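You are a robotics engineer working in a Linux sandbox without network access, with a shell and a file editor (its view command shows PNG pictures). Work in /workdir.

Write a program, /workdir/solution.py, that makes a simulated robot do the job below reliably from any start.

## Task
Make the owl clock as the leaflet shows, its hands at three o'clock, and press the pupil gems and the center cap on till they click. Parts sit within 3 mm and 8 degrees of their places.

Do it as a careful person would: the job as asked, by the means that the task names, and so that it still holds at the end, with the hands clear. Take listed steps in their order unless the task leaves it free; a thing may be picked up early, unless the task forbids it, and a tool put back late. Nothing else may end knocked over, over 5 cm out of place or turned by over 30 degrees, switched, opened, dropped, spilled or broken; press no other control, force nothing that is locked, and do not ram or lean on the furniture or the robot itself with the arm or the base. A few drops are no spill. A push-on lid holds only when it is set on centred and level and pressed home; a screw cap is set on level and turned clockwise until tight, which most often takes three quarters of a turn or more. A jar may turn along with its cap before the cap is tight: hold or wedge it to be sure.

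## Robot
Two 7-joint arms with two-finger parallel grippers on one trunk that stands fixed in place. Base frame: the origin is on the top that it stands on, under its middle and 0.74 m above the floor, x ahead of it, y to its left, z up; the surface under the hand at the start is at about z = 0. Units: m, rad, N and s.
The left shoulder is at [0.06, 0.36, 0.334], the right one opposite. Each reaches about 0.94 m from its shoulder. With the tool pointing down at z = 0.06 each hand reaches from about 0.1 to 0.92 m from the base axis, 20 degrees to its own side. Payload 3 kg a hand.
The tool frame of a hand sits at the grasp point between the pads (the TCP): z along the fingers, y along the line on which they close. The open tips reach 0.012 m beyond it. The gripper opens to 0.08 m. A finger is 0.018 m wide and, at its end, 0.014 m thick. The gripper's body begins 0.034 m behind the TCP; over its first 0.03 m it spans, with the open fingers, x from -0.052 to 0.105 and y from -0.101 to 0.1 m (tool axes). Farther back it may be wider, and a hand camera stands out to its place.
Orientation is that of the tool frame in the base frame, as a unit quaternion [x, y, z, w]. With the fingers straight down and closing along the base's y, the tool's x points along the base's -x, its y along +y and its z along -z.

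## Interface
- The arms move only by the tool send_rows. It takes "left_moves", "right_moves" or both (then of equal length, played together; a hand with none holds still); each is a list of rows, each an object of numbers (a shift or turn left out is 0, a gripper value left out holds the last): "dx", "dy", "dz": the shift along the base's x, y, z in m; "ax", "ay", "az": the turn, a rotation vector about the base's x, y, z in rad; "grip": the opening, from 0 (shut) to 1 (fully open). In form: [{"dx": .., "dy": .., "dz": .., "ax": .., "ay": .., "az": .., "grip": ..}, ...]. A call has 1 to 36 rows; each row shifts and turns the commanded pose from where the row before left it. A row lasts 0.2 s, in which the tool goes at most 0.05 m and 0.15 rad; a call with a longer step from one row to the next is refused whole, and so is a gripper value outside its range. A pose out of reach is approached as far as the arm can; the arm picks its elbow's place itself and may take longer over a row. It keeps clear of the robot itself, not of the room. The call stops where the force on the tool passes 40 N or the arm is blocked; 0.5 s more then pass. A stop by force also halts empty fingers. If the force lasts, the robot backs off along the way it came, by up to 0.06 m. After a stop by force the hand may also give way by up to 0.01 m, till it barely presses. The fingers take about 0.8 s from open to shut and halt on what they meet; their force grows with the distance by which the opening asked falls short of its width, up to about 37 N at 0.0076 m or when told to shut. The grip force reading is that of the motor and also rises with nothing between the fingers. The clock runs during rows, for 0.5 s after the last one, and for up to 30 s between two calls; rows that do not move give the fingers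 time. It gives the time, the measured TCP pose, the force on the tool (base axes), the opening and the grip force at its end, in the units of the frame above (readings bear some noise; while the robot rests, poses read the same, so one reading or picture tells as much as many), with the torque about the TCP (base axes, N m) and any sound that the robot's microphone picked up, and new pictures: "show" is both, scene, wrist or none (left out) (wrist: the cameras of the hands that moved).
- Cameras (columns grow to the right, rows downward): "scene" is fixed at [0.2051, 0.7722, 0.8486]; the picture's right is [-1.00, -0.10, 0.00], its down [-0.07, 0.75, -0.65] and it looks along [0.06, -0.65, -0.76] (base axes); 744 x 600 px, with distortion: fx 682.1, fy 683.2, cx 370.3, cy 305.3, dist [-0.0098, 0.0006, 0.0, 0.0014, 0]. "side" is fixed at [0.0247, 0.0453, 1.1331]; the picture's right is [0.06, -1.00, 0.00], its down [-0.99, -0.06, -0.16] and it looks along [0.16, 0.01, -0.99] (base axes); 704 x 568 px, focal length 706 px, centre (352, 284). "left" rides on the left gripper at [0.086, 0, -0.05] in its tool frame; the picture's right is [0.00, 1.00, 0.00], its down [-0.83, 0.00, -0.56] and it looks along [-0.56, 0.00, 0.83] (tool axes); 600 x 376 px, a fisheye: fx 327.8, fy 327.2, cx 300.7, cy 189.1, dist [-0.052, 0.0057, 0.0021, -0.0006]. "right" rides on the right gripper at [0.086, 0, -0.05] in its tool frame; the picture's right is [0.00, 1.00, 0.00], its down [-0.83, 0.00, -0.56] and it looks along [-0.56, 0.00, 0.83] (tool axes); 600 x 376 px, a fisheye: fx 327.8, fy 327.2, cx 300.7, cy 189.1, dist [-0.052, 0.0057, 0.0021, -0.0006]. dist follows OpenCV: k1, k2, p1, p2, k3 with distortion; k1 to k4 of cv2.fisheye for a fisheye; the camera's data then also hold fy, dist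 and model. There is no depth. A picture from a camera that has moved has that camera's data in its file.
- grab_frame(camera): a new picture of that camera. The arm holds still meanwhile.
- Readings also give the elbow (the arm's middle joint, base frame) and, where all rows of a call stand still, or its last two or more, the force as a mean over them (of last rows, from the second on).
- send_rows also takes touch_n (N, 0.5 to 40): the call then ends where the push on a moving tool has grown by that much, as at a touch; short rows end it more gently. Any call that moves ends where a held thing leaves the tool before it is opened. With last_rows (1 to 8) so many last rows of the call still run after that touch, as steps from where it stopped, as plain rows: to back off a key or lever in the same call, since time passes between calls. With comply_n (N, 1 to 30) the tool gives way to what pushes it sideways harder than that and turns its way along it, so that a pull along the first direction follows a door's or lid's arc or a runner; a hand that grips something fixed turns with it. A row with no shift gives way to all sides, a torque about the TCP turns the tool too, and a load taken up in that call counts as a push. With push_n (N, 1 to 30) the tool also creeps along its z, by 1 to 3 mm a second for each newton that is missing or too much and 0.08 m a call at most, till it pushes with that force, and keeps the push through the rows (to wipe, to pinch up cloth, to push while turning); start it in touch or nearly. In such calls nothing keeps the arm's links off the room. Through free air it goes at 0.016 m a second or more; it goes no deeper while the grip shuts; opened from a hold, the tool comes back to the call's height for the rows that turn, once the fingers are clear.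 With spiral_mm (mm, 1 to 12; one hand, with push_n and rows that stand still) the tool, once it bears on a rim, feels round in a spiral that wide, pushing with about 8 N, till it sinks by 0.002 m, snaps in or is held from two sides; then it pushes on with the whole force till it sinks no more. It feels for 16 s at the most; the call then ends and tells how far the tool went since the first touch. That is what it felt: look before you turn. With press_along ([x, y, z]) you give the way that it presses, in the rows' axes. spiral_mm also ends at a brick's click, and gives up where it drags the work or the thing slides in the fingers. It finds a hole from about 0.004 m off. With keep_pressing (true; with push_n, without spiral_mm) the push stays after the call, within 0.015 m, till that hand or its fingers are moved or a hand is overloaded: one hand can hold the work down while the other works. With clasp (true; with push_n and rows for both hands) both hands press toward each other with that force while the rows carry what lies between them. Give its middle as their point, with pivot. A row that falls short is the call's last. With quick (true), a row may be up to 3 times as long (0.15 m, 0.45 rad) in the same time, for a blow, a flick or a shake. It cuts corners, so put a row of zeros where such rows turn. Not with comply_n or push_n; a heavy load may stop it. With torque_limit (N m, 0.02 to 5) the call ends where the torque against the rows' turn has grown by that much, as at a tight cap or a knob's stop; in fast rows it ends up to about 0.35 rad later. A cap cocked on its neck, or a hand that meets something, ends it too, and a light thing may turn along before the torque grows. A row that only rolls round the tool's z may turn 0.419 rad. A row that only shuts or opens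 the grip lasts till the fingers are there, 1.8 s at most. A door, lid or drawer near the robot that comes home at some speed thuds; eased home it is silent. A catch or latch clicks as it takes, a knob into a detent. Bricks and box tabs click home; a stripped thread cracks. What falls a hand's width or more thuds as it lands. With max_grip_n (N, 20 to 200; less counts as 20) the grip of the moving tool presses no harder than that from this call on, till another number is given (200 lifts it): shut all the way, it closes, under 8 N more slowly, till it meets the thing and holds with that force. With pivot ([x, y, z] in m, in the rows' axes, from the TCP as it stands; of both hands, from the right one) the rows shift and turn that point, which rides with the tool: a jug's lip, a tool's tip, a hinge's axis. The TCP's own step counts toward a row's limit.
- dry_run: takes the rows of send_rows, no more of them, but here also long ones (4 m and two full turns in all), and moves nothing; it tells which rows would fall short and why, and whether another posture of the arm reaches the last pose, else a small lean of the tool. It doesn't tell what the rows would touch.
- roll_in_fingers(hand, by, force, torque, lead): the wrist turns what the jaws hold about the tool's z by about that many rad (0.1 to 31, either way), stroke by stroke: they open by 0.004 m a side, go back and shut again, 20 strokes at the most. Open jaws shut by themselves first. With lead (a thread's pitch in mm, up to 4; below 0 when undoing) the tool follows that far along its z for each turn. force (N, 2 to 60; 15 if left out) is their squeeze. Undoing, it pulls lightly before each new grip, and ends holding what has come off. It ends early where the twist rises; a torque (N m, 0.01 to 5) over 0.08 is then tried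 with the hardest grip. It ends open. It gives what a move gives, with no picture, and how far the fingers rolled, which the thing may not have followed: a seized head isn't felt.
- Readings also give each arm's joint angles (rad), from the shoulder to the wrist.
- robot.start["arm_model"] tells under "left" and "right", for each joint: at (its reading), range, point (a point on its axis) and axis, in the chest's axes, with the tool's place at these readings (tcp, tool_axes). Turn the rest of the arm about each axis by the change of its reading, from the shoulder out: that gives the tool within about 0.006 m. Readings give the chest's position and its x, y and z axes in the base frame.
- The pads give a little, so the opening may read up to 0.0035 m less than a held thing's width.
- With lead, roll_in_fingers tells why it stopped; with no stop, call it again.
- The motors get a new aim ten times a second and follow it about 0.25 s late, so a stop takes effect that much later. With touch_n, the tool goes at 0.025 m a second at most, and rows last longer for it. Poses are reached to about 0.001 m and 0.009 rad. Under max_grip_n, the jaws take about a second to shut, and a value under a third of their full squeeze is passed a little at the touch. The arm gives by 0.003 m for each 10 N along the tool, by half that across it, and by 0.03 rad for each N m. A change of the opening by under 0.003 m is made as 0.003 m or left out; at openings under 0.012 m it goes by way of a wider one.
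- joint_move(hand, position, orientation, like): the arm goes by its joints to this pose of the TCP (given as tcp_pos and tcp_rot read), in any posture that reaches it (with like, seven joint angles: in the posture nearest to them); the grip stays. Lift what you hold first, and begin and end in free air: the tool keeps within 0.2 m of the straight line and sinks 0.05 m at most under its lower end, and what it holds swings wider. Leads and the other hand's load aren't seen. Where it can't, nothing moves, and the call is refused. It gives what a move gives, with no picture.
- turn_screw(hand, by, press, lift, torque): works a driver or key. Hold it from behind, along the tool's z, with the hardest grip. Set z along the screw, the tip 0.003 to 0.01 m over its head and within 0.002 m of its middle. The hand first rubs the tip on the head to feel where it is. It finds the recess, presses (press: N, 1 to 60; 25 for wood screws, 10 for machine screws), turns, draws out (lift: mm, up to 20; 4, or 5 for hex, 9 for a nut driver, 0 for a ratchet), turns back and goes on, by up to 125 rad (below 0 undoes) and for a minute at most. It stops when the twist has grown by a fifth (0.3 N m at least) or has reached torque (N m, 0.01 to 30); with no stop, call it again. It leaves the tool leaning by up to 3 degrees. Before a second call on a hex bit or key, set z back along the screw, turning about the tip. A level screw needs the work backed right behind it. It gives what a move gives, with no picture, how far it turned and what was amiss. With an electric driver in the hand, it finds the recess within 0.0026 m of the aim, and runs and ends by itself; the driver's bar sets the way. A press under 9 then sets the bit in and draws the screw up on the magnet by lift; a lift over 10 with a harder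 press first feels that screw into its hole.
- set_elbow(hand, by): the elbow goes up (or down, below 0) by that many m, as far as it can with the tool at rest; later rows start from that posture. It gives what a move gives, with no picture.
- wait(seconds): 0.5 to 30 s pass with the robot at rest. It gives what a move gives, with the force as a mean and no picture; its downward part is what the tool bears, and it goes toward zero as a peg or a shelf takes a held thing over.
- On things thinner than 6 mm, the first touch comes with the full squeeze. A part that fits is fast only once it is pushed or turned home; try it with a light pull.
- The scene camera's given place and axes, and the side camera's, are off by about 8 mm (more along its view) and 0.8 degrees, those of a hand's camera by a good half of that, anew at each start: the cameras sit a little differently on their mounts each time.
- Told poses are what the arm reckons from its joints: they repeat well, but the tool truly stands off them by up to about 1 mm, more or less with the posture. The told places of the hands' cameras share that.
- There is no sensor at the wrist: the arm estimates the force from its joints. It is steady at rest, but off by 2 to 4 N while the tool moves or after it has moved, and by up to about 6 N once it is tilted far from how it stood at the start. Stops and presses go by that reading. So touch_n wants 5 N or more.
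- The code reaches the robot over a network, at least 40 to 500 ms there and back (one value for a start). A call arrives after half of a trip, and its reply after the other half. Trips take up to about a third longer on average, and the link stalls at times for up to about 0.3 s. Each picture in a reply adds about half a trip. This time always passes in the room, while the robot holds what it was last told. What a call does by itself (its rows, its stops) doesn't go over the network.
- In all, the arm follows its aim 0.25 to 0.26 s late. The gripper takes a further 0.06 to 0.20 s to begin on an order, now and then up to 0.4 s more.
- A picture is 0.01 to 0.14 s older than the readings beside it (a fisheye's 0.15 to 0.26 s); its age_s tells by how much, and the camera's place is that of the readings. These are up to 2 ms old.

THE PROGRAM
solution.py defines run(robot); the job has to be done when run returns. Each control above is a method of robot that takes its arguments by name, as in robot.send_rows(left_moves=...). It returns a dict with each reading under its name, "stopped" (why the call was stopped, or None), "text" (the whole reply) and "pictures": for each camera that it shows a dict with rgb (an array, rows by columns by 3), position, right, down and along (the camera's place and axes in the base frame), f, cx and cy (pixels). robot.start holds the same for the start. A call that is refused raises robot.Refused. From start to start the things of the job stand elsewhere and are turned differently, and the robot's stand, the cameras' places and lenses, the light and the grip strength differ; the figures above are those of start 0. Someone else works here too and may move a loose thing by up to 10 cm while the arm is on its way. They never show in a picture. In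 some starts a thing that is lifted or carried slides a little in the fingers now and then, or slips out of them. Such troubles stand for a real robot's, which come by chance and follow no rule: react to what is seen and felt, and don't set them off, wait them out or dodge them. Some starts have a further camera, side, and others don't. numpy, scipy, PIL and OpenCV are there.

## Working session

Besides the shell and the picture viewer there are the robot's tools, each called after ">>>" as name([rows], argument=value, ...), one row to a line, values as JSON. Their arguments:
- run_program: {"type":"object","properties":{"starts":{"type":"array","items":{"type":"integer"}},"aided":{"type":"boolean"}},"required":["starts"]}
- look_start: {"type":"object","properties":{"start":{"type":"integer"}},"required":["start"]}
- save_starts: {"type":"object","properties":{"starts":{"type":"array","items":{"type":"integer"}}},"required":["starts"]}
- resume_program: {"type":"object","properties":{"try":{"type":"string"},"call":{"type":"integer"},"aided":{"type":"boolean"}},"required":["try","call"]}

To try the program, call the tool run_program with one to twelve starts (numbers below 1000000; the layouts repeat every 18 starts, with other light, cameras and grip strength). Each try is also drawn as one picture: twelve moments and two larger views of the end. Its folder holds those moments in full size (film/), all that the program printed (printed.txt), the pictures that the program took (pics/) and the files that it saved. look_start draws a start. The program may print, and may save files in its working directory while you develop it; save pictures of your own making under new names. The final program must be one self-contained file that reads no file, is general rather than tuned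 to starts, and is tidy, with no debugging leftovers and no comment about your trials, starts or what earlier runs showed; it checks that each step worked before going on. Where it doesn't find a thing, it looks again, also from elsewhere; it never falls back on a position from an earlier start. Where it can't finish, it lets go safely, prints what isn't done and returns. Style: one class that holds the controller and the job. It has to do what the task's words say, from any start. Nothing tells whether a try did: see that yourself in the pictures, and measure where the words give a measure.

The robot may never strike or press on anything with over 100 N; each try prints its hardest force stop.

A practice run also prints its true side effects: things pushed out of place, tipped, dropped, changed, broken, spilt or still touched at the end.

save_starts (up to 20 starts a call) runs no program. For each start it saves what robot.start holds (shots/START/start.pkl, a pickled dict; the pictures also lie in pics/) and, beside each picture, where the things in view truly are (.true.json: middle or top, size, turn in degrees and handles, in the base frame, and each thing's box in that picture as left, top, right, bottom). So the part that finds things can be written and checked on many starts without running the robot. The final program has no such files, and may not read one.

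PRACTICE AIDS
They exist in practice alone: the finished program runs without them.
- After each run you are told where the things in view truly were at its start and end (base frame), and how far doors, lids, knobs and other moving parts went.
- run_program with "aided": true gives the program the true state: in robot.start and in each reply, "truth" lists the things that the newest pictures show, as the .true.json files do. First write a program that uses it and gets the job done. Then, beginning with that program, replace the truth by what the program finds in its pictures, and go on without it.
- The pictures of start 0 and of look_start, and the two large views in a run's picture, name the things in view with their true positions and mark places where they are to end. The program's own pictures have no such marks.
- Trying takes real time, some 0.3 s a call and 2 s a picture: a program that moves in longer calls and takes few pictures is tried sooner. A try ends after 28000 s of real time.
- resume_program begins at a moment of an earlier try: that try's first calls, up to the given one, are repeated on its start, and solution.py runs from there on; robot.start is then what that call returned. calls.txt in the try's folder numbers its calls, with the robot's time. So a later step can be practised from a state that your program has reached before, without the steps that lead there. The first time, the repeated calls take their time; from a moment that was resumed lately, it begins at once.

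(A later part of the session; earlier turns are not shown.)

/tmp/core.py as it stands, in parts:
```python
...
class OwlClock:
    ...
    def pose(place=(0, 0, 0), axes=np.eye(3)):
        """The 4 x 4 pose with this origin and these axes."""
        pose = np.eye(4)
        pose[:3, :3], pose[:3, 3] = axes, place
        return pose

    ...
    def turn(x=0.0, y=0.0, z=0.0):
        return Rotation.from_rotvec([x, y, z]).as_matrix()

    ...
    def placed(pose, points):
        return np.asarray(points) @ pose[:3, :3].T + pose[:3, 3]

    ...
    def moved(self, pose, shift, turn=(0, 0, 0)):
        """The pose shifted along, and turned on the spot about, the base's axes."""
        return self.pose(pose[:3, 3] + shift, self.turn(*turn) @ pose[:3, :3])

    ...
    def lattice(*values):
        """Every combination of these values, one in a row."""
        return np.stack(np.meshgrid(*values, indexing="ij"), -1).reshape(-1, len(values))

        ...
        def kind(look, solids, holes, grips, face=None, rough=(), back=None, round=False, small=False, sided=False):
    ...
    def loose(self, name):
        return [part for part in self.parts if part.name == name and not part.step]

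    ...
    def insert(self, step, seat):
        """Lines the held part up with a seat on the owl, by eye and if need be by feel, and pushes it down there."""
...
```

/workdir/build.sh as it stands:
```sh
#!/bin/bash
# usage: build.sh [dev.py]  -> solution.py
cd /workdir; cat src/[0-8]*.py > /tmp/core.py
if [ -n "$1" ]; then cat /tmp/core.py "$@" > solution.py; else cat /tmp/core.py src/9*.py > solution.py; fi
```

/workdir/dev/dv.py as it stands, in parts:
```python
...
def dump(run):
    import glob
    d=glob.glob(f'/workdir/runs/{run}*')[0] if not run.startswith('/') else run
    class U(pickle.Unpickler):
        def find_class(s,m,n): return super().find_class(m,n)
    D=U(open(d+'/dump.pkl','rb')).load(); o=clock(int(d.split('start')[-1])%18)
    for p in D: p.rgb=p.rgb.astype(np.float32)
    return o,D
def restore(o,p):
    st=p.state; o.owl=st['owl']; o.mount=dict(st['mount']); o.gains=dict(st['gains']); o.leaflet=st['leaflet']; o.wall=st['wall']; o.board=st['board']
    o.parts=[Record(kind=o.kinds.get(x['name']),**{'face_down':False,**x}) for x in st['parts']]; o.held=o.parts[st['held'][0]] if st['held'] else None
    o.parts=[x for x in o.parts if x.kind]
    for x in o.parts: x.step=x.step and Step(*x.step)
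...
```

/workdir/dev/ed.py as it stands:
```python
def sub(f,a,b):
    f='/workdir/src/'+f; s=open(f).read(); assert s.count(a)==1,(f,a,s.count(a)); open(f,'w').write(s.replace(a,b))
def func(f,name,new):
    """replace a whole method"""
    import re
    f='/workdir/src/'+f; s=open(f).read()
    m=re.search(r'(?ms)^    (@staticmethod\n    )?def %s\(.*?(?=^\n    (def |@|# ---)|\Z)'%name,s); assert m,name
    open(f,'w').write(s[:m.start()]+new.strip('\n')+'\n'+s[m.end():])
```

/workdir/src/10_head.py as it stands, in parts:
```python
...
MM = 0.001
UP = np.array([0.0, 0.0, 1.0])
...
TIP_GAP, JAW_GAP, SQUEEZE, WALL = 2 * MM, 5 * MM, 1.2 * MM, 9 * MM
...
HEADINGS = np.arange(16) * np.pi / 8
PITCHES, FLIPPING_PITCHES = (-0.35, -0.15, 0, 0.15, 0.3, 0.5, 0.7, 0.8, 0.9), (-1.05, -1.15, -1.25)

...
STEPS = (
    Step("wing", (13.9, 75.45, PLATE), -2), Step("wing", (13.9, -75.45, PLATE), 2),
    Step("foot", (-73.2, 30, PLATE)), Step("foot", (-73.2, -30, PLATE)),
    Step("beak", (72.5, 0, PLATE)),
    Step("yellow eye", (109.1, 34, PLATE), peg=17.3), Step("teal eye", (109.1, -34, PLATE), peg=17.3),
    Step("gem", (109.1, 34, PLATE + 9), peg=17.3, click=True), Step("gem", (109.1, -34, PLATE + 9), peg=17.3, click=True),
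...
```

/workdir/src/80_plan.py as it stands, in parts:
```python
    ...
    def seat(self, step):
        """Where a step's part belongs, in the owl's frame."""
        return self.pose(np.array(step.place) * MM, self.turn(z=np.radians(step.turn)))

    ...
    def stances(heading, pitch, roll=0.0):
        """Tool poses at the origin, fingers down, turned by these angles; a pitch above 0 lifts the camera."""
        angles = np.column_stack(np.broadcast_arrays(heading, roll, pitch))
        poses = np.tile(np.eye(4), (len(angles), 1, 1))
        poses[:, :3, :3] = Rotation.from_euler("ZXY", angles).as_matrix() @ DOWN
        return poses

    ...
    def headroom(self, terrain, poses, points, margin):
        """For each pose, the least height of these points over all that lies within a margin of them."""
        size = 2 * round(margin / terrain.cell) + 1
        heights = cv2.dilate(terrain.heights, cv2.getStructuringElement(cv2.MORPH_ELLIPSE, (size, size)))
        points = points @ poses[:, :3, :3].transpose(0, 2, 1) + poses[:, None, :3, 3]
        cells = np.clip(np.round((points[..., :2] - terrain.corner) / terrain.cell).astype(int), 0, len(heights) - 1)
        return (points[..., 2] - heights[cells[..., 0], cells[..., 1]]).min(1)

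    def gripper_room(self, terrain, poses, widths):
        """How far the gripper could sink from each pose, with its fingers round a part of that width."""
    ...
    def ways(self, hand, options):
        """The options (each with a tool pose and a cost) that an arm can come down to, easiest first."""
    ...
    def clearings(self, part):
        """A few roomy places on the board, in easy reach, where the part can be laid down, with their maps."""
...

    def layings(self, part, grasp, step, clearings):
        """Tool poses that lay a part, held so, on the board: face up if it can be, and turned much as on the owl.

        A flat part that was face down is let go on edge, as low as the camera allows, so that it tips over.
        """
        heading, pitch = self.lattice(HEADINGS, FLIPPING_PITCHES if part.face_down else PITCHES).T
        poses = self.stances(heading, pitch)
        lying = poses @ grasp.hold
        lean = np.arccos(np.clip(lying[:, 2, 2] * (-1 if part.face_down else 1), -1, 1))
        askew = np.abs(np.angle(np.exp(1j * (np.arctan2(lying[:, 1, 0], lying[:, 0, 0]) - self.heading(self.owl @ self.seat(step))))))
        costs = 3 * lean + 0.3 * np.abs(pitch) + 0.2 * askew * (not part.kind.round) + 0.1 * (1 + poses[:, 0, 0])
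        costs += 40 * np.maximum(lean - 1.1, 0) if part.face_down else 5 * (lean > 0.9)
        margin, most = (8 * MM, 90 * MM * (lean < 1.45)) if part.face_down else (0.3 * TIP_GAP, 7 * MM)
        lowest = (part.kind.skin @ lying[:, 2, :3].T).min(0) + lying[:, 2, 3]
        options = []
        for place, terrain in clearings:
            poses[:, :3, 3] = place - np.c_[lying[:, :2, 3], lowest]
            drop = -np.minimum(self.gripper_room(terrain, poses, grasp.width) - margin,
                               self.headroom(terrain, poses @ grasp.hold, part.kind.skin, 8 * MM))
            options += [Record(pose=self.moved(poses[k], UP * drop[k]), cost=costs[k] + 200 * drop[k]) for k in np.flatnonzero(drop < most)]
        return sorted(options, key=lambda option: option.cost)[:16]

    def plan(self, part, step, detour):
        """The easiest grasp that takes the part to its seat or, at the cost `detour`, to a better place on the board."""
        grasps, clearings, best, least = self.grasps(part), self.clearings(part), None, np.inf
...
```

```bash
cd /workdir && python3 - <<'E'
import sys; sys.path.insert(0,'dev')
from ed import *
sub('10_head.py','PITCHES, FLIPPING_PITCHES = (-0.35, -0.15, 0, 0.15, 0.3, 0.5, 0.7, 0.8, 0.9), (-1.05, -1.15, -1.25)','PITCHES, TIPPING_PITCHES = (-0.35, -0.15, 0, 0.15, 0.3, 0.5, 0.7, 0.8, 0.9), (-1.25, -1.1, -0.9, -0.5, 1.1)')
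func('80_plan.py','layings','''    def layings(self, part, grasp, step, clearings):
        """Tool poses that lay a part, held so, on the board: face up if it can be, and turned much as on the owl.

        Of a part that lies the wrong way up, a small one is first laid on its side, and a flat one let go on edge to tip over.
        """
        heading, pitch, roll = self.lattice(HEADINGS, PITCHES + TIPPING_PITCHES, [0, -0.45, 0.45]).T
        poses = self.stances(heading, pitch, roll)
        lying = poses @ grasp.hold
        lean = np.arccos(np.clip(lying[:, 2, 2] * (-1 if part.face_down else 1), -1, 1))
        askew = np.abs(np.angle(np.exp(1j * (np.arctan2(lying[:, 1, 0], lying[:, 0, 0]) - self.heading(self.owl @ self.seat(step))))))
        lowest = (part.kind.skin @ lying[:, 2, :3].T).min(0) + lying[:, 2, 3]
        on_edge = lying[:, 2] @ [0, 0, WALL / 2, 1] - lowest > 13 * MM
        costs = 3 * lean + np.where(on_edge, 40 * np.clip(lean - 1.1, 0, 0.8), 8 * (lean > 0.85) + 24 * (lean > 1.8))
        costs += 0.3 * np.abs(pitch) + 3 * np.abs(roll) + 0.2 * askew * (not part.kind.round) + 0.1 * (1 + poses[:, 0, 0])
        chosen = np.argsort(costs)[:160]
        poses, costs, margins = poses[chosen], costs[chosen], np.where(pitch[chosen] < PITCHES[0], 3 * MM, 0.3 * TIP_GAP)
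        options = []
        for place, terrain in clearings:
            poses[:, :3, 3] = place - np.c_[lying[:, :2, 3], lowest][chosen]
            drop = -np.minimum(self.gripper_room(terrain, poses, grasp.width) - margins,
                               self.headroom(terrain, poses @ grasp.hold, part.kind.skin, 8 * MM))
            options += [Record(pose=self.moved(poses[k], UP * drop[k]), cost=costs[k] + 200 * drop[k]) for k in np.flatnonzero(drop < 0.08)]
        return sorted(options, key=lambda option: option.cost)[:16]
''')
E
cat > /tmp/t8.py <<'E'
import sys,time; sys.path.insert(0,'/workdir/dev')
from dv import *
o,D=dump('041_start123')
restore(o,D[17])
def test(name,turn,k,down=False):
    part=o.loose(name)[0]; part.face_down=down
    R=o.turn(z=0.7)@o.turn(*turn); part.pose=o.pose([0.33,-0.15,0],R); part.pose[2,3]=0.009-(part.kind.skin@R[2]).min(); part.flat=not any(turn)
    old=o.parts; o.parts=[part]+[p for p in old if p is not part and np.linalg.norm(p.pose[:2,3]-[0.33,-0.15])>0.09]
    t=time.time(); g=o.plan(part,STEPS[k],2 if any(turn) or down else -1); t=time.time()-t
    if g is None: print(name,turn,None); return
    w=o.ways(g.hand,o.layings(part,g,STEPS[k],o.clearings(part)))[0]; L=w.pose@g.hold
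    print(name,turn,down,'%.0fs'%t,'pick z',g.pose[:3,2],'xz %.2f'%g.pose[2,0],'w%.0f'%(g.width*1e3),'| lay xz %.2f yz %.2f'%(w.pose[2,0],w.pose[2,1]),'lean %.0f'%np.degrees(o.lean(L)),'drop %.0f'%(1e3*o.placed(L,part.kind.skin)[:,2].min()-9),'cost %.1f'%w.cost,flush=True)
    o.parts=old
test('gem',(np.pi,0),7); test('gem',(2.34,0),7); test('gem',(np.pi/2,0),7); test('cap',(2.67,0),11)
test('hour hand',(np.pi,0),9); test('minute hand',(np.pi,0),10); test('minute hand',(np.pi/2,0),10);test('minute hand',(0,-np.pi/2),10)
test('wing',(0,0),1,True); test('teal eye',(0,0),6,True); test('wing',(np.pi/2,0),1); test('foot',(0,np.pi/2),2); test('teal eye',(np.pi/2,0),6); test('wing',(0,0.3),1)
E
python3 /tmp/t8.py
```

```text
gem (3.141592653589793, 0) False 16s pick z [-0.78  0.07 -0.62] xz 0.78 w18 | lay xz -0.48 yz 0.00 lean 100 drop 7 cost 14.9
gem (2.34, 0) False 6s pick z [-0.1   0.11 -0.99] xz -0.15 w18 | lay xz 0.78 yz 0.00 lean 74 drop 1 cost 12.5
gem (1.5707963267948966, 0) False 3s pick z [-0.5   0.6  -0.62] xz 0.78 w18 | lay xz -0.34 yz -0.00 lean 18 drop 1 cost 1.4
cap (2.67, 0) False 12s pick z [-0.22  0.26 -0.94] xz -0.34 w16 | lay xz 0.78 yz 0.00 lean 81 drop 0 cost 12.6
hour hand (3.141592653589793, 0) False 6s pick z [-0.03 -0.34 -0.94] xz -0.34 w18 | lay xz 0.89 yz 0.00 lean 97 drop 12 cost 16.2
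minute hand (3.141592653589793, 0) False 6s pick z [-0.07 -0.78 -0.62] xz 0.78 w18 | lay xz -0.48 yz 0.00 lean 100 drop 2 cost 14.1
minute hand (1.5707963267948966, 0) False 3s pick z [ 0.19 -0.23 -0.96] xz 0.30 w18 | lay xz 0.89 yz 0.00 lean 44 drop 3 cost 3.5
minute hand (0, -1.5707963267948966) False 5s pick z [ 0.  0. -1.] xz 0.00 w18 | lay xz 0.78 yz 0.00 lean 38 drop 2 cost 2.7
wing (0, 0) True 5s pick z [-0.49 -0.42 -0.76] xz 0.64 w33 | lay xz -0.95 yz -0.00 lean 112 drop 33 cost 14.5
teal eye (0, 0) True 11s pick z [-0.36 -0.7  -0.62] xz 0.78 w52 | lay xz -0.89 yz 0.00 lean 115 drop 58 cost 17.1
wing (1.5707963267948966, 0) False 3s pick z [-0.11 -0.1  -0.99] xz 0.15 w9 | lay xz 0.00 yz -0.43 lean 64 drop 0 cost 5.8
foot (0, 1.5707963267948966) False 5s pick z [ 0.  0. -1.] xz 0.00 w36 | lay xz 0.78 yz 0.00 lean 38 drop 1 cost 2.7
teal eye (1.5707963267948966, 0) False 6s pick z [-0.1   0.11 -0.99] xz -0.15 w52 | lay xz 0.78 yz 0.00 lean 30 drop 0 cost 1.9
wing (0, 0.3) False 1s pick z [ 0.  0. -1.] xz 0.00 w33 | lay xz -0.34 yz 0.00 lean 3 drop 0 cost 0.3
```

```bash
cd /workdir && python3 dev/resume.py 040_start123 105 /tmp/exp_flip3.py
```

```text
(no output)
```

>>> resume_program(try="040_start123", call=769, aided=true)

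```text
start 123: the program ran to its end; ended at 1920 s after 609 calls; force stops 0; side effects: none; picture: runs/042_start123/film.png
truly, at the start (base frame, m): owl clock body middle [0.325, 0.08, 0.036], turned -90.0 degrees; owl wing middle [0.42, 0.359, 0.014], turned -17.0 degrees; yellow eye disc middle [0.442, -0.082, 0.014], turned -137.0 degrees; owl foot middle [0.253, 0.346, 0.014], turned -94.0 degrees; owl wing middle [0.402, -0.236, 0.014], turned 37.0 degrees; teal eye disc middle [0.373, 0.219, 0.014], turned -72.0 degrees; owl foot middle [0.047, 0.22, 0.005], turned 69.0 degrees; owl beak middle [0.357, -0.064, 0.014], turned -115.0 degrees; hour hand middle [0.236, -0.07, 0.014], turned -90.0 degrees; minute hand middle [0.166, -0.1, 0.014], turned 134.0 degrees; pupil gem middle [0.284, 0.23, 0.016], turned 180.0 degrees; pupil gem middle [0.31, 0.28, 0.016], turned -90.0 degrees; center cap middle [0.32, -0.125, 0.016], turned -90.0 degrees; owl clock leaflet middle [0.603, 0.07, 0.133], turned -90.0 degrees
truly, at the end (base frame, m): owl clock body middle [0.325, 0.08, 0.036], turned -90.0 degrees; owl wing middle [0.299, 0.156, 0.039], turned -92.0 degrees; yellow eye disc middle [0.399, 0.115, 0.039], turned -87.0 degrees; owl foot middle [0.254, 0.346, 0.014], turned -94.0 degrees; owl wing middle [0.368, -0.092, 0.014], turned -88.0 degrees; teal eye disc middle [0.373, 0.219, 0.014], turned -72.0 degrees; owl foot middle [0.047, 0.22, 0.005], turned 69.0 degrees; owl beak middle [0.257, 0.299, 0.018], turned 68.0 degrees; hour hand middle [0.29, 0.07, 0.04], turned 180.0 degrees; minute hand middle [0.308, 0.08, 0.049], turned -89.0 degrees; pupil gem middle [0.407, 0.331, 0.016], turned -4.0 degrees; pupil gem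 middle [0.399, 0.115, 0.05], turned 98.0 degrees; center cap middle [0.29, 0.08, 0.061], turned -153.0 degrees; beige project board middle [0.325, 0.08, 0.005], turned -90.0 degrees; owl clock leaflet middle [0.603, 0.07, 0.133], turned -90.0 degrees
gem seen lean 0 true 0
gem seen lean 180 true 180
gem True
hour hand seen lean 0 true 0
hour hand seen lean 91 true 90
hour hand seen lean 180 true 180
hour hand True
minute hand seen lean 0 true 0
minute hand seen lean 89 true 90
minute hand seen lean 90 true 90
minute hand seen lean 180 true 180
minute hand True
cap True
```

```bash
cd /workdir && rm -rf /tmp/src_042 && cp -r src /tmp/src_042 && ./build.sh dev/log.py && df -h /workdir | tail -1
```

```text
/dev/vda        252G   15G   67G  19% /
```

>>> run_program(starts=[135,136,137,138,139,140,141,142,143,159])

```text
start 135: the program ran to its end; ended at 849 s after 629 calls; force stops 0; side effects: none; picture: runs/043_start135/film.png
truly, at the start (base frame, m): owl clock body middle [0.325, 0.08, 0.036], turned -90.0 degrees; owl wing middle [0.424, 0.394, 0.014], turned -29.0 degrees; yellow eye disc middle [0.394, -0.074, 0.014], turned 6.0 degrees; owl foot middle [0.262, 0.204, 0.014], turned 14.0 degrees; owl wing middle [0.417, -0.181, 0.014], turned -6.0 degrees; teal eye disc middle [0.39, 0.217, 0.014], turned -166.0 degrees; owl foot middle [0.137, 0.205, 0.005], turned 138.0 degrees; owl beak middle [0.319, -0.071, 0.014], turned -70.0 degrees; hour hand middle [0.164, -0.053, 0.014], turned 105.0 degrees; minute hand middle [0.077, -0.094, 0.005], turned 40.0 degrees; pupil gem middle [0.31, 0.225, 0.016], turned -90.0 degrees; pupil gem middle [0.303, 0.304, 0.016], turned 38.0 degrees; center cap middle [0.32, -0.125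, 0.016], turned -90.0 degrees; owl clock leaflet middle [0.6, 0.077, 0.133], turned -91.0 degrees; beige project board middle [0.325, 0.08, 0.005], turned -90.0 degrees
truly, at the end (base frame, m): owl clock body middle [0.327, 0.078, 0.036], turned -90.0 degrees; owl wing middle [0.303, 0.154, 0.039], turned -92.0 degrees; yellow eye disc middle [0.401, 0.112, 0.039], turned 25.0 degrees; owl foot middle [0.216, 0.109, 0.039], turned -90.0 degrees; owl wing middle [0.303, 0.003, 0.039], turned -88.0 degrees; teal eye disc middle [0.402, 0.045, 0.039], turned 157.0 degrees; owl foot middle [0.216, 0.048, 0.039], turned -90.0 degrees; owl beak middle [0.364, 0.079, 0.039], turned -90.0 degrees; hour hand middle [0.293, 0.068, 0.04], turned -178.0 degrees; minute hand middle [0.31, 0.079, 0.049], turned -90.0 degrees; pupil gem middle [0.401, 0.113, 0.05], turned -135.0 degrees; pupil gem middle [0.402, 0.045, 0.05], turned 122.0 degrees; center cap middle [0.292, 0.079, 0.061], turned -23.0 degrees
The owl clock is made.

start 136: the program ran to its end; ended at 855 s after 595 calls; force stops 0; side effects: none; picture: runs/043_start136/film.png
truly, at the start (base frame, m): owl clock body middle [0.325, -0.02, 0.036], turned -90.0 degrees; owl wing middle [0.387, 0.273, 0.014], turned -132.0 degrees; yellow eye disc middle [0.441, -0.219, 0.014], turned -166.0 degrees; owl foot middle [0.115, 0.147, 0.005], turned -76.0 degrees; owl wing middle [0.38, -0.31, 0.014], turned 116.0 degrees; teal eye disc middle [0.422, 0.136, 0.014], turned -128.0 degrees; owl foot middle [0.23, 0.253, 0.014], turned 167.0 degrees; owl beak middle [0.319, -0.171, 0.014], turned -70.0 degrees; hour hand middle [0.061, -0.168, 0.005], turned 103.0 degrees; minute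 hand middle [0.272, -0.229, 0.014], turned -150.0 degrees; pupil gem middle [0.31, 0.125, 0.016], turned -90.0 degrees; pupil gem middle [0.281, 0.165, 0.016], turned 28.0 degrees; center cap middle [0.34, -0.219, 0.016], turned -94.0 degrees; owl clock leaflet middle [0.595, -0.02, 0.133], turned -90.0 degrees
truly, at the end (base frame, m): owl clock body middle [0.324, -0.019, 0.036], turned -90.0 degrees; owl wing middle [0.3, 0.057, 0.039], turned -92.0 degrees; yellow eye disc middle [0.399, 0.015, 0.039], turned -148.0 degrees; owl foot middle [0.213, -0.048, 0.039], turned -90.0 degrees; owl wing middle [0.299, -0.094, 0.039], turned -88.0 degrees; teal eye disc middle [0.398, -0.054, 0.039], turned -134.0 degrees; owl foot middle [0.213, 0.012, 0.039], turned -90.0 degrees; owl beak middle [0.36, -0.019, 0.039], turned -90.0 degrees; hour hand middle [0.289, -0.029, 0.04], turned 180.0 degrees; minute hand middle [0.307, -0.019, 0.049], turned -90.0 degrees; pupil gem middle [0.398, 0.015, 0.05], turned -160.0 degrees; pupil gem middle [0.398, -0.053, 0.05], turned -29.0 degrees; center cap middle [0.289, -0.019, 0.061], turned -22.0 degrees
The owl clock is made.

start 137: the program ran to its end; ended at 786 s after 597 calls; force stops 0; side effects: none; picture: runs/043_start137/film.png
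truly, at the start (base frame, m): owl clock body middle [0.325, -0.02, 0.036], turned -90.0 degrees; owl wing middle [0.294, 0.278, 0.014], turned 23.0 degrees; yellow eye disc middle [0.4, -0.195, 0.014], turned -90.0 degrees; owl foot middle [0.074, 0.162, 0.005], turned -37.0 degrees; owl wing middle [0.36, -0.325, 0.014], turned 68.0 degrees; teal eye disc middle [0.403, 0.125, 0.014], turned -87.0 degrees; owl foot middle [0.257, 0.186, 0.014], turned -146.0 degrees; owl beak middle [0.46, -0.188, 0.014], turned -92.0 degrees; hour hand middle [0.219, -0.15, 0.014], turned -177.0 degrees; minute hand middle [0.189, -0.25, 0.014], turned -43.0 degrees; pupil gem middle [0.31, 0.125, 0.016], turned -90.0 degrees; pupil gem middle [0.31, 0.18, 0.016], turned -90.0 degrees; center cap middle [0.328, -0.192, 0.016], turned -141.0 degrees; owl clock leaflet middle [0.595, -0.02, 0.133], turned -90.0 degrees; beige project board middle [0.325, -0.02, 0.005], turned -90.0 degrees
truly, at the end (base frame, m): owl clock body middle [0.325, -0.019, 0.036], turned -90.0 degrees; owl wing middle [0.3, 0.057, 0.039], turned -92.0 degrees; yellow eye disc middle [0.399, 0.014, 0.039], turned -105.0 degrees; owl foot middle [0.213, -0.048, 0.039], turned -90.0 degrees; owl wing middle [0.299, -0.094, 0.039], turned -88.0 degrees; teal eye disc middle [0.399, -0.054, 0.039], turned 161.0 degrees; owl foot middle [0.214, 0.012, 0.039], turned -90.0 degrees; owl beak middle [0.362, -0.019, 0.039], turned -90.0 degrees; hour hand middle [0.29, -0.03, 0.04], turned 180.0 degrees; minute hand middle [0.307, -0.019, 0.049], turned -90.0 degrees; pupil gem middle [0.399, 0.015, 0.05], turned -150.0 degrees; pupil gem middle [0.399, -0.053, 0.05], turned -162.0 degrees; center cap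 middle [0.29, -0.019, 0.061], turned -66.0 degrees
The owl clock is made.

start 138: the program ran to its end; ended at 1006 s after 685 calls; force stops 0; side effects: none; picture: runs/043_start138/film.png
truly, at the start (base frame, m): owl clock body middle [0.325, 0.18, 0.036], turned -90.0 degrees; owl wing middle [0.343, 0.457, 0.014], turned 89.0 degrees; yellow eye disc middle [0.442, 0.022, 0.014], turned -32.0 degrees; owl foot middle [0.112, 0.073, 0.005], turned 98.0 degrees; owl wing middle [0.401, -0.138, 0.014], turned 139.0 degrees; teal eye disc middle [0.437, 0.353, 0.014], turned -149.0 degrees; owl foot middle [0.166, 0.177, 0.014], turned -125.0 degrees; owl beak middle [0.319, 0.029, 0.014], turned -70.0 degrees; hour hand middle [0.204, 0.025, 0.014], turned -120.0 degrees; minute hand middle [0.162, -0.063, 0.014], turned 19.0 degrees; pupil gem middle [0.273, 0.363, 0.016], turned -56.0 degrees; pupil gem middle [0.31, 0.38, 0.016], turned -90.0 degrees; center cap middle [0.32, -0.025, 0.016], turned -90.0 degrees; owl clock leaflet middle [0.595, 0.18, 0.133], turned -90.0 degrees; beige project board middle [0.325, 0.18, 0.005], turned -90.0 degrees
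truly, at the end (base frame, m): owl clock body middle [0.323, 0.182, 0.036], turned -90.0 degrees; owl wing middle [0.298, 0.258, 0.039], turned -92.0 degrees; yellow eye disc middle [0.397, 0.217, 0.039], turned -39.0 degrees; owl foot middle [0.212, 0.152, 0.039], turned -89.0 degrees; owl wing middle [0.298, 0.107, 0.039], turned -87.0 degrees; teal eye disc middle [0.397, 0.148, 0.039], turned 143.0 degrees; owl foot middle [0.212, 0.212, 0.039], turned -90.0 degrees; owl beak middle [0.359, 0.183, 0.039], turned -90.0 degrees; hour hand middle [0.288, 0.172, 0.04], turned -180.0 degrees; minute hand middle [0.305, 0.183, 0.049], turned -89.0 degrees; pupil gem middle [0.398, 0.149, 0.05], turned -172.0 degrees; pupil gem middle [0.397, 0.217, 0.05], turned -38.0 degrees; center cap middle [0.288, 0.182, 0.061], turned -155.0 degrees
The owl clock is made.

start 139: the program ran to its end; ended at 1000 s after 642 calls; force stops 0; side effects: none; picture: runs/043_start139/film.png
truly, at the start (base frame, m): owl clock body middle [0.325, -0.02, 0.036], turned -90.0 degrees; owl wing middle [0.405, 0.322, 0.012], turned 169.0 degrees; yellow eye disc middle [0.436, -0.155, 0.014], turned 89.0 degrees; owl foot middle [0.146, 0.015, 0.005], turned 173.0 degrees; owl wing middle [0.432, -0.308, 0.014], turned -34.0 degrees; teal eye disc middle [0.316, 0.174, 0.014], turned -131.0 degrees; owl foot middle [0.179, 0.229, 0.014], turned 36.0 degrees; owl beak middle [0.319, -0.171, 0.014], turned -70.0 degrees; hour hand middle [0.15, -0.074, 0.009], turned 98.0 degrees; minute hand middle [0.252, -0.169, 0.014], turned 146.0 degrees; pupil gem middle [0.288, 0.112, 0.016], turned 140.0 degrees; pupil gem middle [0.303, 0.27, 0.016], turned 109.0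 degrees; center cap middle [0.32, -0.225, 0.016], turned -90.0 degrees; owl clock leaflet middle [0.595, -0.02, 0.133], turned -90.0 degrees
truly, at the end (base frame, m): owl clock body middle [0.324, -0.02, 0.036], turned -90.0 degrees; owl wing middle [0.299, 0.056, 0.039], turned -92.0 degrees; yellow eye disc middle [0.398, 0.014, 0.039], turned 119.0 degrees; owl foot middle [0.213, 0.01, 0.039], turned -90.0 degrees; owl wing middle [0.299, -0.096, 0.039], turned -88.0 degrees; teal eye disc middle [0.398, -0.054, 0.039], turned 124.0 degrees; owl foot middle [0.212, -0.049, 0.039], turned -90.0 degrees; owl beak middle [0.36, -0.02, 0.039], turned -90.0 degrees; hour hand middle [0.289, -0.03, 0.04], turned 179.0 degrees; minute hand middle [0.306, -0.02, 0.049], turned -91.0 degrees; pupil gem middle [0.398, 0.014, 0.05], turned 53.0 degrees; pupil gem middle [0.398, -0.054, 0.05], turned -167.0 degrees; center cap middle [0.289, -0.02, 0.061], turned -23.0 degrees
The owl clock is made.

start 140: the program ran to its end; ended at 919 s after 677 calls; force stops 0; side effects: none; picture: runs/043_start140/film.png
truly, at the start (base frame, m): owl clock body middle [0.325, 0.08, 0.036], turned -90.0 degrees; owl wing middle [0.418, 0.35, 0.014], turned -46.0 degrees; yellow eye disc middle [0.394, -0.128, 0.014], turned -59.0 degrees; owl foot middle [0.157, 0.069, 0.01], turned 102.0 degrees; owl wing middle [0.311, -0.249, 0.014], turned 151.0 degrees; teal eye disc middle [0.44, 0.226, 0.014], turned 10.0 degrees; owl foot middle [0.156, 0.206, 0.01], turned -77.0 degrees; owl beak middle [0.319, -0.071, 0.014], turned -70.0 degrees; hour hand middle [0.257, -0.056, 0.014], turned -104.0 degrees; minute hand middle [0.104, -0.054, 0.005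], turned 65.0 degrees; pupil gem middle [0.287, 0.217, 0.016], turned 31.0 degrees; pupil gem middle [0.31, 0.28, 0.016], turned -90.0 degrees; center cap middle [0.32, -0.125, 0.016], turned -90.0 degrees; owl clock leaflet middle [0.595, 0.08, 0.133], turned -90.0 degrees; beige project board middle [0.325, 0.08, 0.005], turned -90.0 degrees
truly, at the end (base frame, m): owl clock body middle [0.325, 0.078, 0.036], turned -90.0 degrees; owl wing middle [0.3, 0.154, 0.039], turned -92.0 degrees; yellow eye disc middle [0.399, 0.112, 0.039], turned -5.0 degrees; owl foot middle [0.213, 0.109, 0.039], turned -90.0 degrees; owl wing middle [0.3, 0.003, 0.039], turned -88.0 degrees; teal eye disc middle [0.399, 0.044, 0.039], turned -14.0 degrees; owl foot middle [0.214, 0.049, 0.039], turned -90.0 degrees; owl beak middle [0.362, 0.078, 0.039], turned -90.0 degrees; hour hand middle [0.29, 0.068, 0.04], turned -180.0 degrees; minute hand middle [0.308, 0.078, 0.049], turned -90.0 degrees; pupil gem middle [0.399, 0.113, 0.05], turned -22.0 degrees; pupil gem middle [0.399, 0.044, 0.05], turned 170.0 degrees; center cap middle [0.29, 0.079, 0.061], turned -46.0 degrees
The owl clock is made.

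start 141: the program ran to its end; ended at 820 s after 620 calls; force stops 0; side effects: none; picture: runs/043_start141/film.png
truly, at the start (base frame, m): owl clock body middle [0.325, 0.08, 0.036], turned -90.0 degrees; owl wing middle [0.42, 0.359, 0.014], turned -17.0 degrees; yellow eye disc middle [0.442, -0.082, 0.014], turned -137.0 degrees; owl foot middle [0.253, 0.346, 0.014], turned -94.0 degrees; owl wing middle [0.402, -0.236, 0.014], turned 37.0 degrees; teal eye disc middle [0.373, 0.219, 0.014], turned -72.0 degrees; owl foot middle [0.047, 0.22, 0.005], turned 69.0 degrees; owl beak middle [0.357, -0.064, 0.014], turned -115.0 degrees; hour hand middle [0.236, -0.07, 0.014], turned -90.0 degrees; minute hand middle [0.167, -0.1, 0.014], turned 134.0 degrees; pupil gem middle [0.284, 0.23, 0.016], turned 180.0 degrees; pupil gem middle [0.31, 0.28, 0.016], turned -90.0 degrees; center cap middle [0.32, -0.125, 0.016], turned -90.0 degrees; owl clock leaflet middle [0.603, 0.07, 0.133], turned -90.0 degrees; beige project board middle [0.325, 0.08, 0.005], turned -90.0 degrees
truly, at the end (base frame, m): owl clock body middle [0.322, 0.08, 0.036], turned -90.0 degrees; owl wing middle [0.297, 0.155, 0.039], turned -92.0 degrees; yellow eye disc middle [0.397, 0.114, 0.039], turned -164.0 degrees; owl foot middle [0.21, 0.11, 0.039], turned -90.0 degrees; owl wing middle [0.298, 0.005, 0.039], turned -88.0 degrees; teal eye disc middle [0.396, 0.046, 0.039], turned -156.0 degrees; owl foot middle [0.211, 0.051, 0.039], turned -90.0 degrees; owl beak middle [0.358, 0.081, 0.039], turned -90.0 degrees; hour hand middle [0.287, 0.07, 0.04], turned 179.0 degrees; minute hand middle [0.304, 0.081, 0.049], turned -89.0 degrees; pupil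 gem middle [0.396, 0.114, 0.05], turned 90.0 degrees; pupil gem middle [0.396, 0.046, 0.05], turned 122.0 degrees; center cap middle [0.287, 0.08, 0.061], turned -23.0 degrees
The owl clock is made.

start 142: the program ran to its end; ended at 887 s after 657 calls; force stops 0; side effects: none; picture: runs/043_start142/film.png
truly, at the start (base frame, m): owl clock body middle [0.325, -0.07, 0.036], turned -90.0 degrees; owl wing middle [0.315, 0.242, 0.014], turned -119.0 degrees; yellow eye disc middle [0.4, -0.245, 0.014], turned -90.0 degrees; owl foot middle [0.253, 0.096, 0.014], turned -118.0 degrees; owl wing middle [0.416, -0.326, 0.014], turned -85.0 degrees; teal eye disc middle [0.383, 0.134, 0.014], turned -12.0 degrees; owl foot middle [0.182, 0.235, 0.014], turned -5.0 degrees; owl beak middle [0.343, -0.216, 0.014], turned -93.0 degrees; hour hand middle [0.264, -0.213, 0.014], turned 0.0 degrees; minute hand middle [0.21, -0.322, 0.014], turned -48.0 degrees; pupil gem middle [0.31, 0.075, 0.016], turned -90.0 degrees; pupil gem middle [0.295, 0.113, 0.016], turned 1.0 degrees; center cap middle [0.32, -0.275, 0.016], turned -90.0 degrees; owl clock leaflet middle [0.595, -0.07, 0.133], turned -90.0 degrees
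truly, at the end (base frame, m): owl clock body middle [0.323, -0.069, 0.036], turned -90.0 degrees; owl wing middle [0.298, 0.006, 0.039], turned -92.0 degrees; yellow eye disc middle [0.397, -0.035, 0.039], turned -39.0 degrees; owl foot middle [0.212, -0.039, 0.039], turned -90.0 degrees; owl wing middle [0.298, -0.144, 0.039], turned -88.0 degrees; teal eye disc middle [0.397, -0.102, 0.039], turned -59.0 degrees; owl foot middle [0.212, -0.099, 0.039], turned -90.0 degrees; owl beak middle [0.36, -0.068, 0.039], turned -90.0 degrees; hour hand middle [0.289, -0.079, 0.04], turned 179.0 degrees; minute hand middle [0.306, -0.069, 0.049], turned -90.0 degrees; pupil gem middle [0.397, -0.034, 0.05], turned -48.0 degrees; pupil gem middle [0.398, -0.102, 0.05], turned -63.0 degrees; center cap middle [0.288, -0.069, 0.061], turned 180.0 degrees
The owl clock is made.

start 143: the program ran to its end; ended at 1059 s after 655 calls; force stops 0; side effects: none; picture: runs/043_start143/film.png
truly, at the start (base frame, m): owl clock body middle [0.325, 0.08, 0.036], turned -90.0 degrees; owl wing middle [0.359, 0.411, 0.013], turned 13.0 degrees; yellow eye disc middle [0.431, -0.114, 0.014], turned -14.0 degrees; owl foot middle [0.082, 0.186, 0.005], turned 98.0 degrees; owl wing middle [0.384, -0.218, 0.014], turned -62.0 degrees; teal eye disc middle [0.4, 0.255, 0.014], turned -90.0 degrees; owl foot middle [0.251, 0.33, 0.014], turned -52.0 degrees; owl beak middle [0.319, -0.071, 0.014], turned -70.0 degrees; hour hand middle [0.229, -0.076, 0.014], turned -21.0 degrees; minute hand middle [0.279, -0.269, 0.006], turned 170.0 degrees; pupil gem middle [0.31, 0.225, 0.016], turned -90.0 degrees; pupil gem middle [0.31, 0.28, 0.016], turned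 -90.0 degrees; center cap middle [0.32, -0.125, 0.016], turned -90.0 degrees; owl clock leaflet middle [0.595, 0.08, 0.133], turned -90.0 degrees
truly, at the end (base frame, m): owl clock body middle [0.324, 0.078, 0.036], turned -90.0 degrees; owl wing middle [0.299, 0.153, 0.039], turned -92.0 degrees; yellow eye disc middle [0.398, 0.112, 0.039], turned -10.0 degrees; owl foot middle [0.212, 0.108, 0.039], turned -90.0 degrees; owl wing middle [0.299, 0.002, 0.039], turned -88.0 degrees; teal eye disc middle [0.398, 0.044, 0.039], turned 176.0 degrees; owl foot middle [0.213, 0.049, 0.039], turned -90.0 degrees; owl beak middle [0.361, 0.078, 0.039], turned -90.0 degrees; hour hand middle [0.289, 0.067, 0.04], turned -180.0 degrees; minute hand middle [0.306, 0.078, 0.049], turned -90.0 degrees; pupil gem middle [0.398, 0.112, 0.05], turned -158.0 degrees; pupil gem middle [0.398, 0.044, 0.05], turned -17.0 degrees; center cap middle [0.289, 0.078, 0.061], turned -21.0 degrees
The owl clock is made.

start 159: the program ran to its end; ended at 1055 s after 699 calls; force stops 0; side effects: none; picture: runs/043_start159/film.png
truly, at the start (base frame, m): owl clock body middle [0.325, 0.08, 0.036], turned -90.0 degrees; owl wing middle [0.42, 0.359, 0.014], turned -17.0 degrees; yellow eye disc middle [0.442, -0.082, 0.014], turned -137.0 degrees; owl foot middle [0.253, 0.346, 0.014], turned -94.0 degrees; owl wing middle [0.402, -0.236, 0.014], turned 37.0 degrees; teal eye disc middle [0.373, 0.219, 0.014], turned -72.0 degrees; owl foot middle [0.047, 0.22, 0.005], turned 69.0 degrees; owl beak middle [0.357, -0.064, 0.014], turned -115.0 degrees; hour hand middle [0.236, -0.07, 0.014], turned -90.0 degrees; minute hand middle [0.166, -0.1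, 0.014], turned 134.0 degrees; pupil gem middle [0.284, 0.23, 0.016], turned 180.0 degrees; pupil gem middle [0.31, 0.28, 0.016], turned -90.0 degrees; center cap middle [0.32, -0.125, 0.016], turned -90.0 degrees; owl clock leaflet middle [0.603, 0.07, 0.133], turned -90.0 degrees; beige project board middle [0.325, 0.08, 0.005], turned -90.0 degrees
truly, at the end (base frame, m): owl clock body middle [0.323, 0.081, 0.036], turned -90.0 degrees; owl wing middle [0.298, 0.156, 0.039], turned -92.0 degrees; yellow eye disc middle [0.397, 0.115, 0.039], turned -155.0 degrees; owl foot middle [0.211, 0.11, 0.039], turned -90.0 degrees; owl wing middle [0.298, 0.006, 0.039], turned -88.0 degrees; teal eye disc middle [0.397, 0.047, 0.039], turned 131.0 degrees; owl foot middle [0.211, 0.05, 0.039], turned -90.0 degrees; owl beak middle [0.359, 0.081, 0.039], turned -90.0 degrees; hour hand middle [0.288, 0.07, 0.04], turned -180.0 degrees; minute hand middle [0.306, 0.081, 0.049], turned -89.0 degrees; pupil gem middle [0.397, 0.115, 0.05], turned 109.0 degrees; pupil gem middle [0.397, 0.047, 0.05], turned -22.0 degrees; center cap middle [0.288, 0.081, 0.061], turned -5.0 degrees
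The owl clock is made.
```

```bash
cd /workdir; ls runs | tail -8; wc -l src/*.py solution.py; cat dev/brief.sh; cat build.sh
```

```text
043_start137
043_start138
043_start139
043_start140
043_start141
043_start142
043_start143
043_start159
    67 src/10_head.py
    27 src/30_class.py
    38 src/40_geom.py
   114 src/45_shape.py
   141 src/50_arm.py
   111 src/60_move.py
   172 src/70_see.py
   222 src/75_find.py
   175 src/80_plan.py
   156 src/82_look.py
   285 src/85_job.py
     4 src/99_run.py
  1571 solution.py
  3083 total
#!/bin/bash
# short view of a run's log
grep -E "SLIP|PLAN|PICK.*False|LAY|PUT_ON|INSERT.*False|SEATED.*False|DO_STEP.*False|REFUSED|REACH|SEARCH|FORGET|FIND_OWL|DRAG|PRESS|FOLLOW|spira|heard|snap|thud|FELL|MAKE_ROOM.*True|GUIDE|MEND|Error|INSPECT.*False|blocked|left the|40 N" $1/log.txt | sed -e 's/  */ /g' | cut -c1-${2:-170}
#!/bin/bash
# usage: build.sh [dev.py]  -> solution.py
cd /workdir; cat src/[0-8]*.py > /tmp/core.py
if [ -n "$1" ]; then cat /tmp/core.py "$@" > solution.py; else cat /tmp/core.py src/9*.py > solution.py; fi
```

```bash
cd /workdir; for r in runs/043_*; do echo "== $r  $(tail -1 $r/calls.txt | cut -c1-80)"; dev/brief.sh $r 130 | sed 's/time_s.*//' | grep -v "PUT_ON\|snap\|FELL\|PLAN\|^ *[0-9.]* LAY\|PRESS" | head -12; done
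```

```text
== runs/043_start135  629 849.1 s joint_move
 8 #4 FIND_OWL .. -> pic0
 264 #183 PICK foot[134.9 201.7 -0. ] h-132 l0 -> False
 305 #212 FOLLOW_HOLD pic49 -> True
 316 #221 LAY foot -> None
 428 #314 PICK yellow eye[394.2 -73.4 8.5] h61 l0 -> False
 755 #559 FOLLOW_HOLD pic124 -> True
 841 #627 MEND -> ..
== runs/043_start136  595 855.3 s joint_move
 7 #4 FIND_OWL .. -> pic0
 147 #91 FORGET foot[117.7 147.7 0.1] h14 l0 -> None
 186 #116 FOLLOW_HOLD pic28 -> True
 251 #159 FOLLOW_HOLD pic37 -> True
 320 #205 LAY foot -> None
 846 #593 MEND -> ..
== runs/043_start137  597 786.1 s joint_move
 9 #5 FIND_OWL .. -> pic0
 123 #72 FOLLOW_HOLD pic19 -> True
 184 #117 FOLLOW_HOLD pic28 -> True
 225 #147 PICK foot[258.5 183.4 8.9] h-56 l0 -> False
 320 #218 FOLLOW_HOLD pic50 -> True
 405 #289 REPLY send_rows stopped in row 3 (right hand): the held thing left the tool; the commanded pose is now the 
 407 #289 PICK yellow eye[ 398.8 -194.7 8.6] h94 l0 -> False
 410 #292 LAY yellow eye -> None
 484 #357 FOLLOW_HOLD pic82 -> True
 695 #528 FOLLOW_HOLD pic119 -> True
 778 #595 MEND -> ..
== runs/043_start138  682 1006.1 s joint_move
 10 #5 FIND_OWL .. -> pic0
 296 #202 FOLLOW_HOLD pic46 -> True
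 509 #364 REFUSED joint_move it found no way there; nothing moved 
 513 #367 REFUSED joint_move it found no way there; nothing moved 
 513 #368 REFUSED joint_move it found no way there; nothing moved 
 576 #408 PICK gem[272.2 363.7 9.3] h17 l0 -> False
 614 #428 PICK gem[273.4 363.4 9.2] h-161 l0 -> False
 648 #448 PICK gem[271.9 363.2 9.3] h-177 l0 -> False
 675 #463 REPLY send_rows stopped in row 1 (left hand): the arm was blocked (arm near the robot's body); the command 
 677 #463 PICK gem[273.3 363.6 9.1] h-154 l0 -> False
 713 #482 REPLY send_rows stopped in row 2 (left hand): the arm was blocked (arm near the robot's body); the command 
 715 #482 PICK gem[273.6 362.9 9. ] h71 l0 -> False
== runs/043_start139  642 999.3 s joint_move
 8 #5 FIND_OWL .. -> pic0
 144 #78 LAY wing -> None
 698 #450 send r False push_=12 spira=3.5 z57.1 [0. 0. 0.] [0. 0. 0.] F[-1.9 0. 2.3] w17.5
 766 #492 LAY hour hand -> None
 909 #585 SEATED minute hand[288.7 -19.4 44. ] h-0 l0 -> False
 991 #640 MEND -> ..
== runs/043_start140  677 919.1 s joint_move
 8 #5 FIND_OWL .. -> pic0
 187 #119 LAY wing -> None
 278 #188 FOLLOW_HOLD pic44 -> True
 289 #197 LAY foot -> None
 319 #215 PICK foot[160.6 205.8 7.3] h15 l23 TILTED -> False
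 374 #251 LAY foot -> None
 819 #606 FOLLOW_HOLD pic136 -> True
 911 #675 MEND -> ..
== runs/043_start141  614 819.9 s joint_move
 9 #5 FIND_OWL .. -> pic0
 179 #115 FOLLOW_HOLD pic28 -> True
 220 #142 PICK foot[ 43.6 221.2 0.6] h159 l0 -> False
 261 #170 PICK foot[ 44. 221.2 -0.5] h159 l0 -> False
 277 #180 LAY foot -> None
 295 #190 REFUSED joint_move it found no way there; nothing moved 
 295 #191 REFUSED joint_move it found no way there; nothing moved 
 304 #193 REFUSED joint_move it found no way there; nothing moved 
 306 #195 REFUSED joint_move it found no way there; nothing moved 
 306 #196 REFUSED joint_move it found no way there; nothing moved 
 308 #198 REFUSED joint_move it found no way there; nothing moved 
 492 #360 PICK teal eye[373.1 218.5 9. ] h131 l0 -> False
== runs/043_start142  657 886.6 s joint_move
 7 #5 FIND_OWL .. -> pic0
 160 #102 PICK wing[ 420.6 -325.1 8.5] h5 l0 -> False
 305 #213 FOLLOW_HOLD pic49 -> True
 320 #224 LAY foot -> None
 354 #251 FOLLOW_HOLD pic57 -> True
 663 #499 FOLLOW_HOLD pic111 -> True
 729 #548 LAY minute hand -> None
 788 #596 SEATED minute hand[290.4 -68.8 43.8] h0 l0 -> False
 877 #655 MEND -> ..
== runs/043_start143  655 1059.0 s joint_move
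 10 #5 FIND_OWL .. -> pic0
 153 #81 LAY wing -> None
 207 #120 SEATED wing[303.8 155. 33.8] h-2 l0 -> False
 342 #200 FOLLOW_HOLD pic45 -> True
 815 #510 PICK minute hand[ 262.1 -261.5 24.6] h-8 l93 TILTED -> False
 880 #545 LAY minute hand -> None
 948 #591 SEATED minute hand[290.4 77.9 43.9] h-0 l0 -> False
1042 #649 SEATED foot[215.9 48.4 33.6] h-0 l0 -> False
1055 #654 MEND -> ..
== runs/043_start159  699 1055.3 s joint_move
 8 #4 FIND_OWL .. -> pic0
 127 #71 FOLLOW_HOLD pic19 -> True
 181 #110 REPLY joint_move stopped (left hand): the held thing left the tool; the commanded pose is now the measured 
 184 #110 REACH way(left tot0.0 g0.0 w0 at[311. 4. 48.] z[-0.01, 0.0, -1.0] yaw1) -> False
 188 #113 LAY wing -> None
 225 #139 FOLLOW_HOLD pic34 -> True
 272 #166 PICK foot[ 42.8 221.4 0.5] h159 l0 -> False
 340 #205 LAY foot -> None
 461 #283 FOLLOW_HOLD pic61 -> True
 607 #397 REPLY joint_move stopped (right hand): the held thing left the tool; the commanded pose is now the measured 
 610 #397 REACH way(right tot0.1 g0.0 w0 at[397. 46. 49.] z[-0.0, 0.0, -1.0] yaw-45) -> False
 614 #400 LAY teal eye -> None
```

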